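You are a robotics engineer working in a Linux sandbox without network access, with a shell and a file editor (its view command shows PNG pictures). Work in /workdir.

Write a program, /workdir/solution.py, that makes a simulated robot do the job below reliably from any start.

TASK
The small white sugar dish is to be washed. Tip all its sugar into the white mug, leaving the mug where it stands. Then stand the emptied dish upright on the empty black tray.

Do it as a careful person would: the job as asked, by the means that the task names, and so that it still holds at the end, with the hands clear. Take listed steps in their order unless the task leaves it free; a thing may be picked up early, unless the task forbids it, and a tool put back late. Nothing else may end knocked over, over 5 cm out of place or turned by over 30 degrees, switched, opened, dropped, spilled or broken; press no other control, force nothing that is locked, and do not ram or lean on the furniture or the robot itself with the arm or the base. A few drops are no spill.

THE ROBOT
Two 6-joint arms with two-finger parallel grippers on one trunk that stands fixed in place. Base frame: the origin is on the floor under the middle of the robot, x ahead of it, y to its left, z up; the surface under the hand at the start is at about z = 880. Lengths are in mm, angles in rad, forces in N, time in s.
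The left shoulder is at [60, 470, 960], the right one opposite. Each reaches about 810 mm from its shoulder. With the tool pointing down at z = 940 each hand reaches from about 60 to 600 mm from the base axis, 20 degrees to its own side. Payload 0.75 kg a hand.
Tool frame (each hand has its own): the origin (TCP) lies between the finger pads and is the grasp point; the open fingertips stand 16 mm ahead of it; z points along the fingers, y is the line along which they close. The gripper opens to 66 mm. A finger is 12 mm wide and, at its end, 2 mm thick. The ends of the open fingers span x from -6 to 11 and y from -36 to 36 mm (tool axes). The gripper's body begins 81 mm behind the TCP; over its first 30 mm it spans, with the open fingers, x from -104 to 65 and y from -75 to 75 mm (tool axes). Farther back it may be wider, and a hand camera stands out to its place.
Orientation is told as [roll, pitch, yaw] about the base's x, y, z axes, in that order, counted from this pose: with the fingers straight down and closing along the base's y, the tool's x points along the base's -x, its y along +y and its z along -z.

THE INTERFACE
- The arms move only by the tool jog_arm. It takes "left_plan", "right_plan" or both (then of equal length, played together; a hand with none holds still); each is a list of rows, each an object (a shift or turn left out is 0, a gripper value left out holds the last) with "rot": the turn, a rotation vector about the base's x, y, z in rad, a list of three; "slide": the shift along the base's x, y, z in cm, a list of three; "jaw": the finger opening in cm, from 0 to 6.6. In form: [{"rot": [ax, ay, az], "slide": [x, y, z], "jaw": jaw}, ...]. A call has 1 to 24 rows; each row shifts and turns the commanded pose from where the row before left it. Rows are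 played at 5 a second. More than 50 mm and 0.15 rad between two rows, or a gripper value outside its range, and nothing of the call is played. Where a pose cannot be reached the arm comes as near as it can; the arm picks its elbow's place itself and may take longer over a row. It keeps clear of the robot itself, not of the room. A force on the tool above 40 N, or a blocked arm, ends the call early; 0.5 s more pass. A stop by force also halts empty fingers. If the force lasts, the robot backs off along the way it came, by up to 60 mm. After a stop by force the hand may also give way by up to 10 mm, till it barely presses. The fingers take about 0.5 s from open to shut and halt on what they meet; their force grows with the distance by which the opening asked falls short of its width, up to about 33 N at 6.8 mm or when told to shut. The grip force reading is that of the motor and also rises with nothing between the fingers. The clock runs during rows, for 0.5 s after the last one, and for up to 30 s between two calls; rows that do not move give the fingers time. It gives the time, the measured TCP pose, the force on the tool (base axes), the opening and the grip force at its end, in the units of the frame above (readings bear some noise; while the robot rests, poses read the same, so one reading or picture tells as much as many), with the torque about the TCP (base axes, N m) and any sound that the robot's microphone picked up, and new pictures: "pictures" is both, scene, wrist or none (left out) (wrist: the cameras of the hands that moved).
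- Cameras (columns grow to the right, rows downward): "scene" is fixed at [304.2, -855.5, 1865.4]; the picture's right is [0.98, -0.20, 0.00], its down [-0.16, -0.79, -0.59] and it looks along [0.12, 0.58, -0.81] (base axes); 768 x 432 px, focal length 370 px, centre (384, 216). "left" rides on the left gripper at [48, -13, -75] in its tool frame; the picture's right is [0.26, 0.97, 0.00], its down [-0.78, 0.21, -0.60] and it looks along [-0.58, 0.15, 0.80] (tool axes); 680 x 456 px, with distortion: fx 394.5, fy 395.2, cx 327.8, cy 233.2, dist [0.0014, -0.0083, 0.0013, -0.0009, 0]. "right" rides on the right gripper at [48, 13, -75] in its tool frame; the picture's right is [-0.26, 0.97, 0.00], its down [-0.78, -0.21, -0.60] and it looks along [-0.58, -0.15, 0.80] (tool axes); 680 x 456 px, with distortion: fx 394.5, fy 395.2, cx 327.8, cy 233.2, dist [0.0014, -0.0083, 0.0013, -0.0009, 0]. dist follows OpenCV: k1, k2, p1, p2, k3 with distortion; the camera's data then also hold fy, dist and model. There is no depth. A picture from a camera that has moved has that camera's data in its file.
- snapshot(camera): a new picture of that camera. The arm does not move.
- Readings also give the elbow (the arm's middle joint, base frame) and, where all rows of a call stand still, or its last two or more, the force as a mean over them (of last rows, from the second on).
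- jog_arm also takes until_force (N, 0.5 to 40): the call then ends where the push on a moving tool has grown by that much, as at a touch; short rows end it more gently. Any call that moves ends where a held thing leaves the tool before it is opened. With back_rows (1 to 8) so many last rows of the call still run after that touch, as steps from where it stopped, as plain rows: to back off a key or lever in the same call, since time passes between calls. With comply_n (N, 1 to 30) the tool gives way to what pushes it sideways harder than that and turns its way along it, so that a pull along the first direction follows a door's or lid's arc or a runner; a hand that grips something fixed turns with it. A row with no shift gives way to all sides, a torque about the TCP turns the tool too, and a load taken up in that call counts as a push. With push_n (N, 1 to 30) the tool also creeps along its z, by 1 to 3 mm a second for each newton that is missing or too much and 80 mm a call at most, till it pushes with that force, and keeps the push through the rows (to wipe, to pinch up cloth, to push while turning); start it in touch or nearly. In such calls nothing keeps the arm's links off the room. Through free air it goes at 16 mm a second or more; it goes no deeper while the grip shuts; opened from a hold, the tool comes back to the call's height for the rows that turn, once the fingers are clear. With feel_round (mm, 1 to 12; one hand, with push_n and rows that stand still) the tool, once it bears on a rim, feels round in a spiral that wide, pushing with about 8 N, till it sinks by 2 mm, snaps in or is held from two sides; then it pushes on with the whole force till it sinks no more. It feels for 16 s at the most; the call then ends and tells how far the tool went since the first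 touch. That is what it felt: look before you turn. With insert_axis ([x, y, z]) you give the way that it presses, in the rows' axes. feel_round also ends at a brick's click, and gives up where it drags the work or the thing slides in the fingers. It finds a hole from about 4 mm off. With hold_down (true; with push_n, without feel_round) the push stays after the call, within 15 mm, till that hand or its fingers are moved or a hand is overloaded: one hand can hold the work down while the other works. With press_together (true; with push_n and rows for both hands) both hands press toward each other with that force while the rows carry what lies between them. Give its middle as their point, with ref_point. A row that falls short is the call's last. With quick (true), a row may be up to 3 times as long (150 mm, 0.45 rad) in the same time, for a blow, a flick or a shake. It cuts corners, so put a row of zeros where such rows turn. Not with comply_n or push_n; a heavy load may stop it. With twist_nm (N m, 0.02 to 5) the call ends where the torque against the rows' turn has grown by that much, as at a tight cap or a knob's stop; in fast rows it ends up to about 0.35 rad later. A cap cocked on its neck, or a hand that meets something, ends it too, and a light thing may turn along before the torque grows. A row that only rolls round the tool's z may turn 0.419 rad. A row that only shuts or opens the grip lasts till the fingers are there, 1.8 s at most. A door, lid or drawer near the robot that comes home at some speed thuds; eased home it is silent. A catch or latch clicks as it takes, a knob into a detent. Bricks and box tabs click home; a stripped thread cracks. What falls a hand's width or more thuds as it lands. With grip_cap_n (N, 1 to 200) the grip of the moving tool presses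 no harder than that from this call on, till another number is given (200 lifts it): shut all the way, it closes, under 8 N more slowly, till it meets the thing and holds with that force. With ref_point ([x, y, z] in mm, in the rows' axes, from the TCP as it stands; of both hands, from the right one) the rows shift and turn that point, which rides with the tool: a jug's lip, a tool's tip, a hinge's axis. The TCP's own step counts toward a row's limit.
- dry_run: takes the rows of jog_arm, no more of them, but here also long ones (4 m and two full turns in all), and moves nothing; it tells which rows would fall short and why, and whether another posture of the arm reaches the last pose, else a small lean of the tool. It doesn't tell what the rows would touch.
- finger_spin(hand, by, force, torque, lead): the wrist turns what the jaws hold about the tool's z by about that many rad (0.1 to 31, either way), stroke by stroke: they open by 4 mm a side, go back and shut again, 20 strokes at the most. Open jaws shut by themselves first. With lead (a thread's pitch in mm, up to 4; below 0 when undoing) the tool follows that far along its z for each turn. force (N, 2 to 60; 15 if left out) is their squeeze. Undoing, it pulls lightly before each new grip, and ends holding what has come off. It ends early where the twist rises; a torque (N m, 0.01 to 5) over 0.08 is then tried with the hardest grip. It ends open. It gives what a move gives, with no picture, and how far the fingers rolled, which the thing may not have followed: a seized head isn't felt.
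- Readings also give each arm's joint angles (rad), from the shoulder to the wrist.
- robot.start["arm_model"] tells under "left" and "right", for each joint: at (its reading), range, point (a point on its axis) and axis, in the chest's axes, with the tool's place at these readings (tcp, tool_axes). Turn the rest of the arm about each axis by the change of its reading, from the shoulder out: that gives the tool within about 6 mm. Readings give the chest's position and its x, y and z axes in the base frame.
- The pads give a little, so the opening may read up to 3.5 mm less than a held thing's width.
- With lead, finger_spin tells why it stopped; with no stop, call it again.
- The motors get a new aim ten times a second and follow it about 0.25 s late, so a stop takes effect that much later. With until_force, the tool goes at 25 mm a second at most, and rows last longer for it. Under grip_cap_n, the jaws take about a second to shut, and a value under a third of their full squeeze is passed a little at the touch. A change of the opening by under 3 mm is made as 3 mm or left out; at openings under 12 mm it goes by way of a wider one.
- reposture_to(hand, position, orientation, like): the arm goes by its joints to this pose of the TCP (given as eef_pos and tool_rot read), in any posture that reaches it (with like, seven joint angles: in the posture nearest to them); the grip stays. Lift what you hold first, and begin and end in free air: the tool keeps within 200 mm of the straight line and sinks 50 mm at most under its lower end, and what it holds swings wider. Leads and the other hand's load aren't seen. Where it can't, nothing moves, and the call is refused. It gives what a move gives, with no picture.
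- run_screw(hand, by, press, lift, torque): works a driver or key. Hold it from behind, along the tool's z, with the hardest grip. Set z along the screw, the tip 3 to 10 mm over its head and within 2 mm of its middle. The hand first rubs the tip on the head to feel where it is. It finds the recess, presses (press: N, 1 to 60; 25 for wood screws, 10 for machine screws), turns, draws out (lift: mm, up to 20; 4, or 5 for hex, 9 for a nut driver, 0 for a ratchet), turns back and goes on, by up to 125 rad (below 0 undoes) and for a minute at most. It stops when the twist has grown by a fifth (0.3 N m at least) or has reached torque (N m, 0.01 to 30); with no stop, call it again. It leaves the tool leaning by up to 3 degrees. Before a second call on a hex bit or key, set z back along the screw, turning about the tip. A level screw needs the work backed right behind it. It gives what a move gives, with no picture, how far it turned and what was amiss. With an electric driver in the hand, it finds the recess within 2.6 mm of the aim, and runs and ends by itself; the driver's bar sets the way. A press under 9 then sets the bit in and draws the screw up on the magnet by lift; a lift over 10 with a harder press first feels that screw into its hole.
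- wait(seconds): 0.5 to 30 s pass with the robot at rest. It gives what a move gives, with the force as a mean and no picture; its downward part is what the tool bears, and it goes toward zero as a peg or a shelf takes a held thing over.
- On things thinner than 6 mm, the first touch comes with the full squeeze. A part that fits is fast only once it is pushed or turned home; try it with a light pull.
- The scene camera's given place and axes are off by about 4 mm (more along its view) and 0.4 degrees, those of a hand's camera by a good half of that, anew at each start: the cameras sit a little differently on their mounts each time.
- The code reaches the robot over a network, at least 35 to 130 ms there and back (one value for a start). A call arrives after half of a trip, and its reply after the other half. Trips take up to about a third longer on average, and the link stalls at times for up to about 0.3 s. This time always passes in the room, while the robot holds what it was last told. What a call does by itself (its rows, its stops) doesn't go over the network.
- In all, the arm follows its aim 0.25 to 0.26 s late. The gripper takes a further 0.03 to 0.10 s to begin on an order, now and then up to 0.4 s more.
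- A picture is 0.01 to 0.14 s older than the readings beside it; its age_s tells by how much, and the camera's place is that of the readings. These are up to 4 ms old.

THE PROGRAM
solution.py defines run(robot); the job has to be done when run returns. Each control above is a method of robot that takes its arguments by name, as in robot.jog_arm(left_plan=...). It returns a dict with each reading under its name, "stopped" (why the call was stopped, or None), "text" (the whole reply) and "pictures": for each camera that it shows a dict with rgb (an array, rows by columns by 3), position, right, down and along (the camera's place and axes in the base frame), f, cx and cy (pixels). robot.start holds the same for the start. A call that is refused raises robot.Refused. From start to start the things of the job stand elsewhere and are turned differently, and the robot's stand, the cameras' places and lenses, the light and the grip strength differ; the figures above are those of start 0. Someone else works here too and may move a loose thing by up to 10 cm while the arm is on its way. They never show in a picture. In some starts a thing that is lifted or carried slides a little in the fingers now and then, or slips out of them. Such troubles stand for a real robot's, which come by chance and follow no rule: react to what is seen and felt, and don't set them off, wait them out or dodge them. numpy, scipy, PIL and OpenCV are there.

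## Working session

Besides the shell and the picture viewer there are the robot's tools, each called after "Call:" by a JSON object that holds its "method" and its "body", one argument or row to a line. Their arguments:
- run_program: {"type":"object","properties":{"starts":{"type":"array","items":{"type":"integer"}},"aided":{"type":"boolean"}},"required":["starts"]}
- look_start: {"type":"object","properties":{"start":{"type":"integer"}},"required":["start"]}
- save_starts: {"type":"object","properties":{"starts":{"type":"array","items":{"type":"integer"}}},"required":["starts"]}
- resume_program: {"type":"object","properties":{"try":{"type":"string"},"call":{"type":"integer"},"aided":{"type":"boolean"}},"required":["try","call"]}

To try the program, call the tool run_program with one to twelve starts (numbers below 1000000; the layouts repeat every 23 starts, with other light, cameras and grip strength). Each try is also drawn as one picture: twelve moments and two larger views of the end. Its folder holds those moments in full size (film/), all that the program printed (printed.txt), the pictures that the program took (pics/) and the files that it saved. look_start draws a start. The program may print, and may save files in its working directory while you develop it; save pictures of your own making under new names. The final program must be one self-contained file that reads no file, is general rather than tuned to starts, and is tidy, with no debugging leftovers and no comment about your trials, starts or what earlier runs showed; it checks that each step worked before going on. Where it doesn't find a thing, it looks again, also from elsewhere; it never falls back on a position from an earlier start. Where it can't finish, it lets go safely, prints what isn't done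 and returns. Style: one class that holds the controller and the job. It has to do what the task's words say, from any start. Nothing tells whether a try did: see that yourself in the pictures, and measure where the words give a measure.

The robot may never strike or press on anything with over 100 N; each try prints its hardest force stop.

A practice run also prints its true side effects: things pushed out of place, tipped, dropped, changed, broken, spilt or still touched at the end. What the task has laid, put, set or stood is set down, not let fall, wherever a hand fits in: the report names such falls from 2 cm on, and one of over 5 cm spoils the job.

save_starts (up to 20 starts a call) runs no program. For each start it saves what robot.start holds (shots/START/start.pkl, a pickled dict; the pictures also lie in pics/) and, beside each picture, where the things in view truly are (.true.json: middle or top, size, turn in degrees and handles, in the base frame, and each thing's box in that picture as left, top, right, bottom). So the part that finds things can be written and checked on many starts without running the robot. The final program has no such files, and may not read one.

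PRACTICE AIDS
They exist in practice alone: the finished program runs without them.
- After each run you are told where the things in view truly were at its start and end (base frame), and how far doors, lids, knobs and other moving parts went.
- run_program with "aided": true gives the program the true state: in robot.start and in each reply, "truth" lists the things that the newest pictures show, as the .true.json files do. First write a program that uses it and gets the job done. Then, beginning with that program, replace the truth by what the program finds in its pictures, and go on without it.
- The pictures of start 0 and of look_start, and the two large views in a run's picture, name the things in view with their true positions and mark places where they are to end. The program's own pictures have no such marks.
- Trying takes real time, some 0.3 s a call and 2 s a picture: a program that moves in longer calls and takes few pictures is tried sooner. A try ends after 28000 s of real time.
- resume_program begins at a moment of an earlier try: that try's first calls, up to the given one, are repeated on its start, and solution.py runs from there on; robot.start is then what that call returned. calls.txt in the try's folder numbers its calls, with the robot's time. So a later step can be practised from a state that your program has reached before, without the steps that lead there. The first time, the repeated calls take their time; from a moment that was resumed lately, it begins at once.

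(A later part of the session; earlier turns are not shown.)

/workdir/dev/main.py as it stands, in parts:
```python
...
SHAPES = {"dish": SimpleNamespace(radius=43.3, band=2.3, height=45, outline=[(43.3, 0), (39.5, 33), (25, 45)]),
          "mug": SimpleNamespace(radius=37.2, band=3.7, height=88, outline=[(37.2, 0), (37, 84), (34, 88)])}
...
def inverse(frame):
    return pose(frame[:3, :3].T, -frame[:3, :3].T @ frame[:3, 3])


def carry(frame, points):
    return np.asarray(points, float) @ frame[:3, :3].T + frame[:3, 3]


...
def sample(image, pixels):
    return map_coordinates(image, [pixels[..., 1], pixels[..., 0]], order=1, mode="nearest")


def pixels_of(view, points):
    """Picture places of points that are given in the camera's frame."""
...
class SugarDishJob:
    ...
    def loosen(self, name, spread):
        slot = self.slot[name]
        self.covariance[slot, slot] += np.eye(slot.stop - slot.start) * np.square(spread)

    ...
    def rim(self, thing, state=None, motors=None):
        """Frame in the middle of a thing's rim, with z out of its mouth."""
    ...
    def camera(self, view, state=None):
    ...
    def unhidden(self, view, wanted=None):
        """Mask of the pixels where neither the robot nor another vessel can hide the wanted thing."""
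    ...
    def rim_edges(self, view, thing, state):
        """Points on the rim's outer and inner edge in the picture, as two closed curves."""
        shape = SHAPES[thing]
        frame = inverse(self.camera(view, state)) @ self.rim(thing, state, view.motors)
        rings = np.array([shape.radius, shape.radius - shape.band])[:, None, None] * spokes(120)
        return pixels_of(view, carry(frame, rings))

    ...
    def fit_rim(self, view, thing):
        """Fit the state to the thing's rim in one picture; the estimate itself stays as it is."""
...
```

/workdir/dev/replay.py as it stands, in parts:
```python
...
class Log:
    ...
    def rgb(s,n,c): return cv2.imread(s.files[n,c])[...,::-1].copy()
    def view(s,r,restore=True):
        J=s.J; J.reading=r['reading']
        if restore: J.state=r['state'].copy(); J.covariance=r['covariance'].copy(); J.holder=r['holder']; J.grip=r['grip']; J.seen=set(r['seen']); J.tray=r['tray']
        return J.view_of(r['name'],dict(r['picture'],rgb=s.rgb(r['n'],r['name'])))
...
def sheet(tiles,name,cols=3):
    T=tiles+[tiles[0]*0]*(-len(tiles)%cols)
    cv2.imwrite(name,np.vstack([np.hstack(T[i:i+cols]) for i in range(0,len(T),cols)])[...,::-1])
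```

View /tmp/s.png

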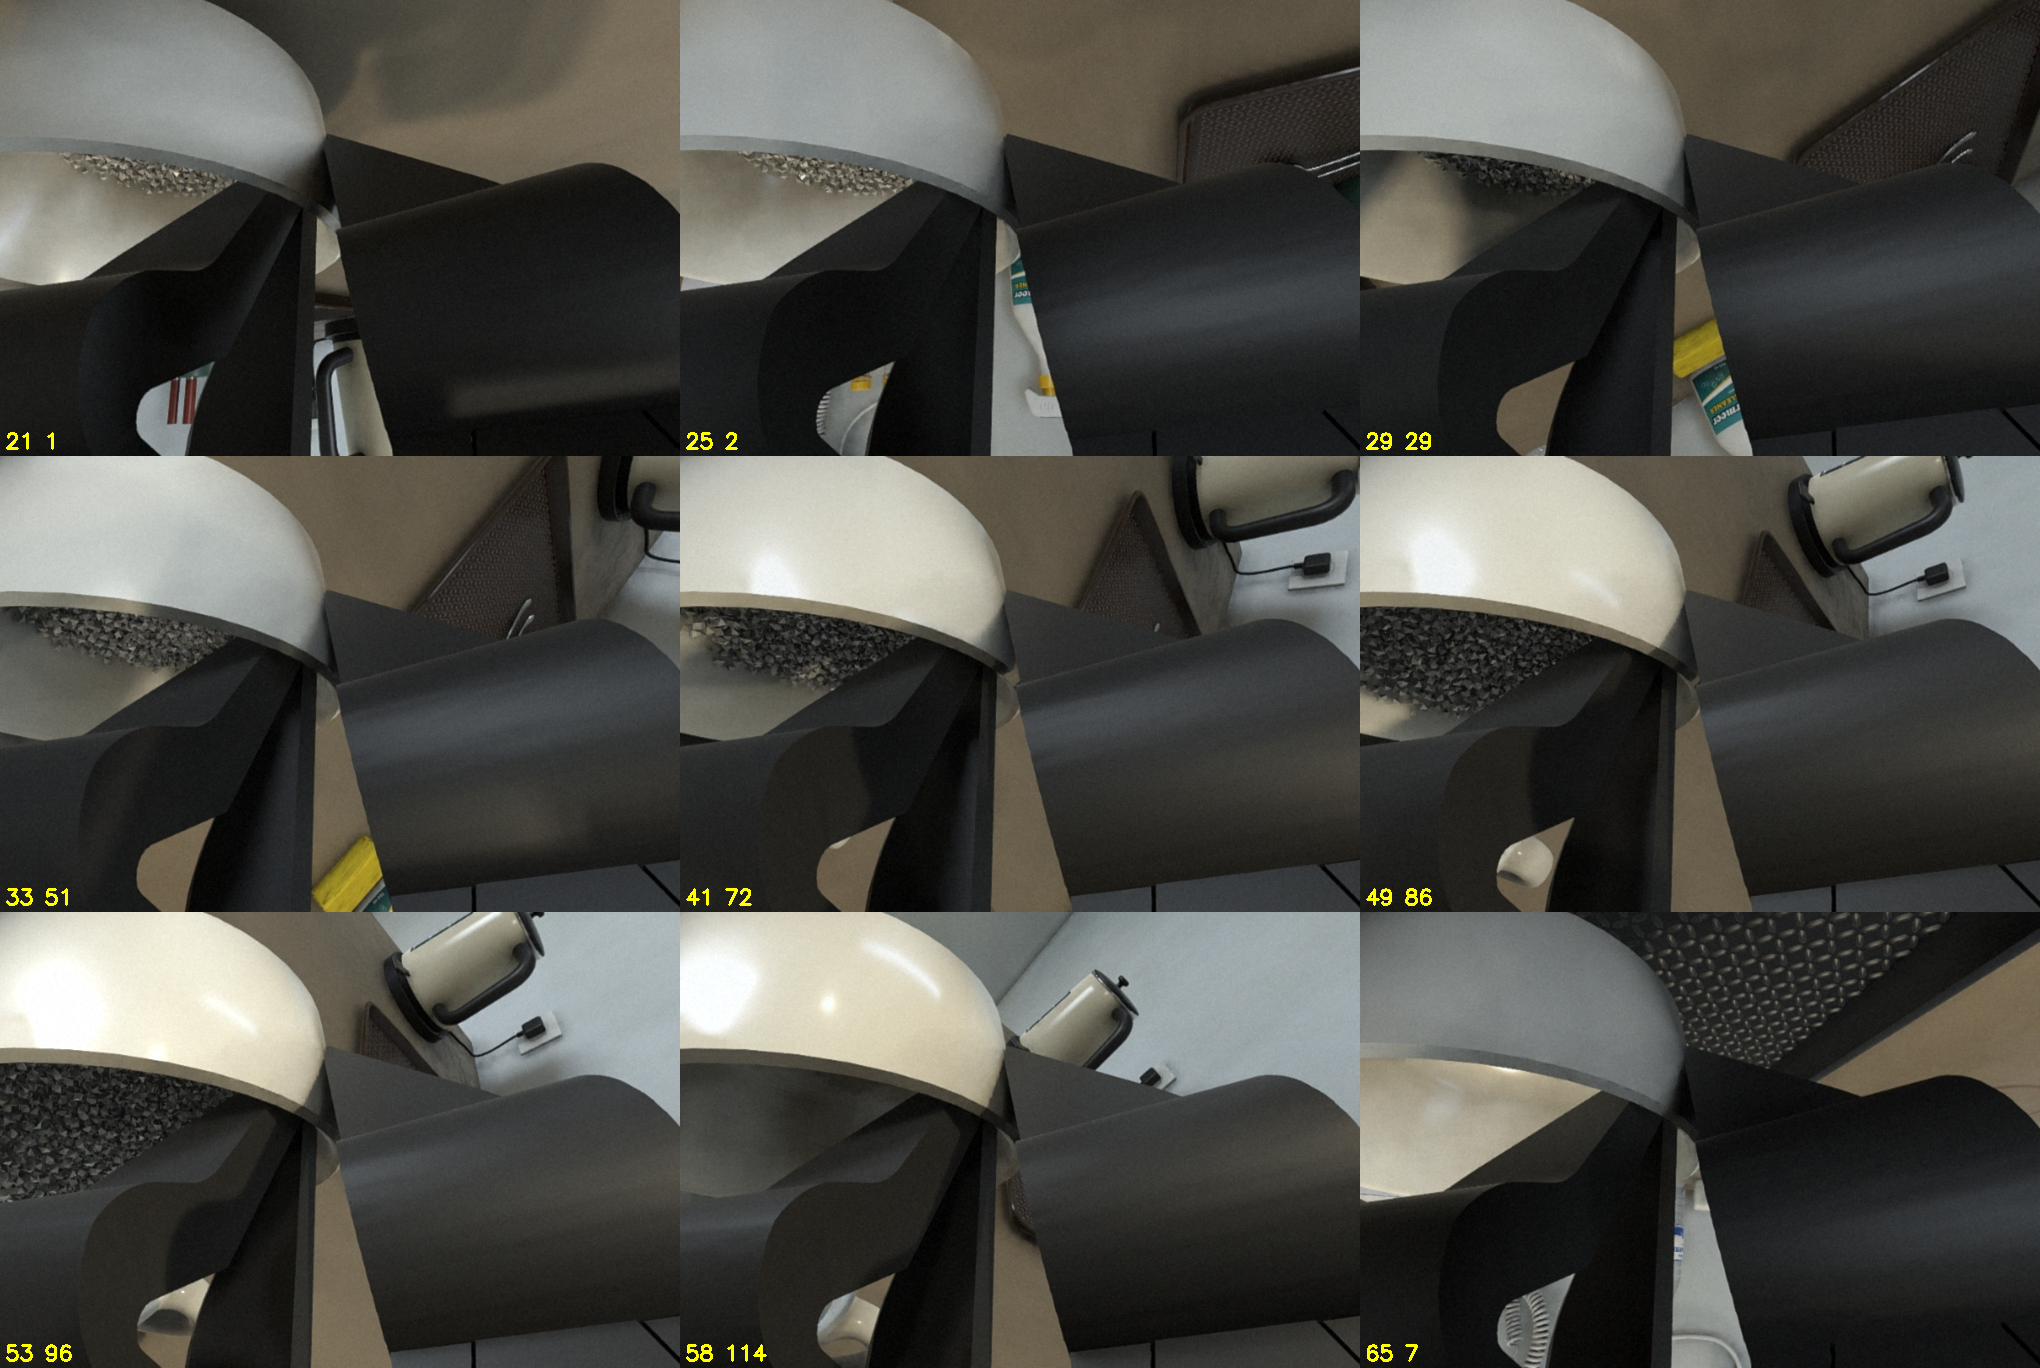

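```bash
cd /workdir/dev && cat > t14.py <<'EOF'
# silhouette of the standing dish in the calibrated views
from replay import *
from scipy.optimize import least_squares
np.set_printoptions(precision=2)
SHAPES['dish'].radius=44.0; SHAPES['dish'].band=2.9; SHAPES['mug'].radius=37.9; SHAPES['mug'].band=3.85
rows=[]
for d in ('009_start1','009_start18'):
    L=Log(d); J=L.J; D=pickle.load(open(L.d+'/rims.pkl','rb')); tr=D['tr']
    recs=[r for r in L.rec if r['n']>0 and r['name']=='right']
    J.seen={'mug','dish'}; J.state=D['state'].copy()
    for th in tr: J.loosen(th,[4,4,1])
    for r in recs:
        v=L.view(r,False)
        for th in ('mug','dish'):
            f=J.fit_rim(v,th)
            if f and f.match>.6 and f.shown>.5: J.state,J.covariance=f.state,f.covariance
        if not(f and f.match>.6 and f.shown>.8): continue
        eye=inverse(J.rim('dish'))@J.camera(v); c=eye[:3,3]; az=np.arctan2(c[1],c[0]); clear=J.unhidden(v,'dish')
        for da in np.radians(np.arange(-50,51,10)):
            e=np.array([np.cos(az+da),np.sin(az+da),0]); cr=c@e
            ang=np.arctan2(cr-38,c[2]+33)
            if ang<0.3: continue
            # walk along the normal of the sight line in the meridian plane
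            n=np.cos(ang)*e-np.sin(ang)*Z; t=np.arange(-6,8,.1); P=38*e-33*Z+t[:,None]*n
            u=pixels_of(v,carry(inverse(eye),P))
            if sample(clear,u).min()<1: continue
            g=-gaussian_filter1d(sample(v.log,u),4,order=1); k=g.argmax()
            if g[k]>0.008: rows.append((np.degrees(ang),t[k],g[k]))
rows=np.array(rows)
for a in range(15,60,4):
    s=rows[(rows[:,0]>=a)&(rows[:,0]<a+4)]
    if len(s): print(a+2,len(s),np.percentile(s[:,1],[25,50,75]))
EOF
python t14.py
```

```text
17 25 [1.9 2.  2.2]
21 46 [1.9 2.  2.1]
25 45 [1.9 2.  2.1]
29 69 [2.  2.  2.1]
33 57 [1.7 1.9 2.1]
37 35 [1.8 2.  2.1]
41 16 [1.6  1.75 1.82]
45 17 [1.5 1.8 2. ]
49 12 [1.7  1.75 1.92]
```

```bash
cd /workdir/dev && cat > t15.py <<'EOF'
from replay import *
T=[]
for d in ('008_start1','008_start5'):
    L=Log(d); J=L.J
    R=[r for r in L.rec if r['holder'] is None and r['n']>60]
    print([(r['n'],r['name']) for r in R])
    sel=[r for r in R if r['name']=='scene'][-1:]+[r for r in R if r['name']=='right'][-2:]
    for r in sel:
        v=L.view(r); im=L.rgb(r['n'],r['name'])
        if r['name']=='scene':
            c=J.rim_edges(v,'dish',J.state).reshape(-1,2).mean(0); im=cv2.resize(cv2.getRectSubPix(im,(170,114),(float(c[0]),float(c[1]))),(680,456),interpolation=cv2.INTER_CUBIC)
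        T.append(im)
sheet(T,'/tmp/s.png')
EOF
python t15.py
```

```text
[(75, 'right'), (76, 'scene')]
[(505, 'right'), (506, 'scene'), (507, 'left'), (508, 'right'), (511, 'scene'), (512, 'left'), (513, 'right'), (516, 'scene'), (517, 'left'), (518, 'right')]
```

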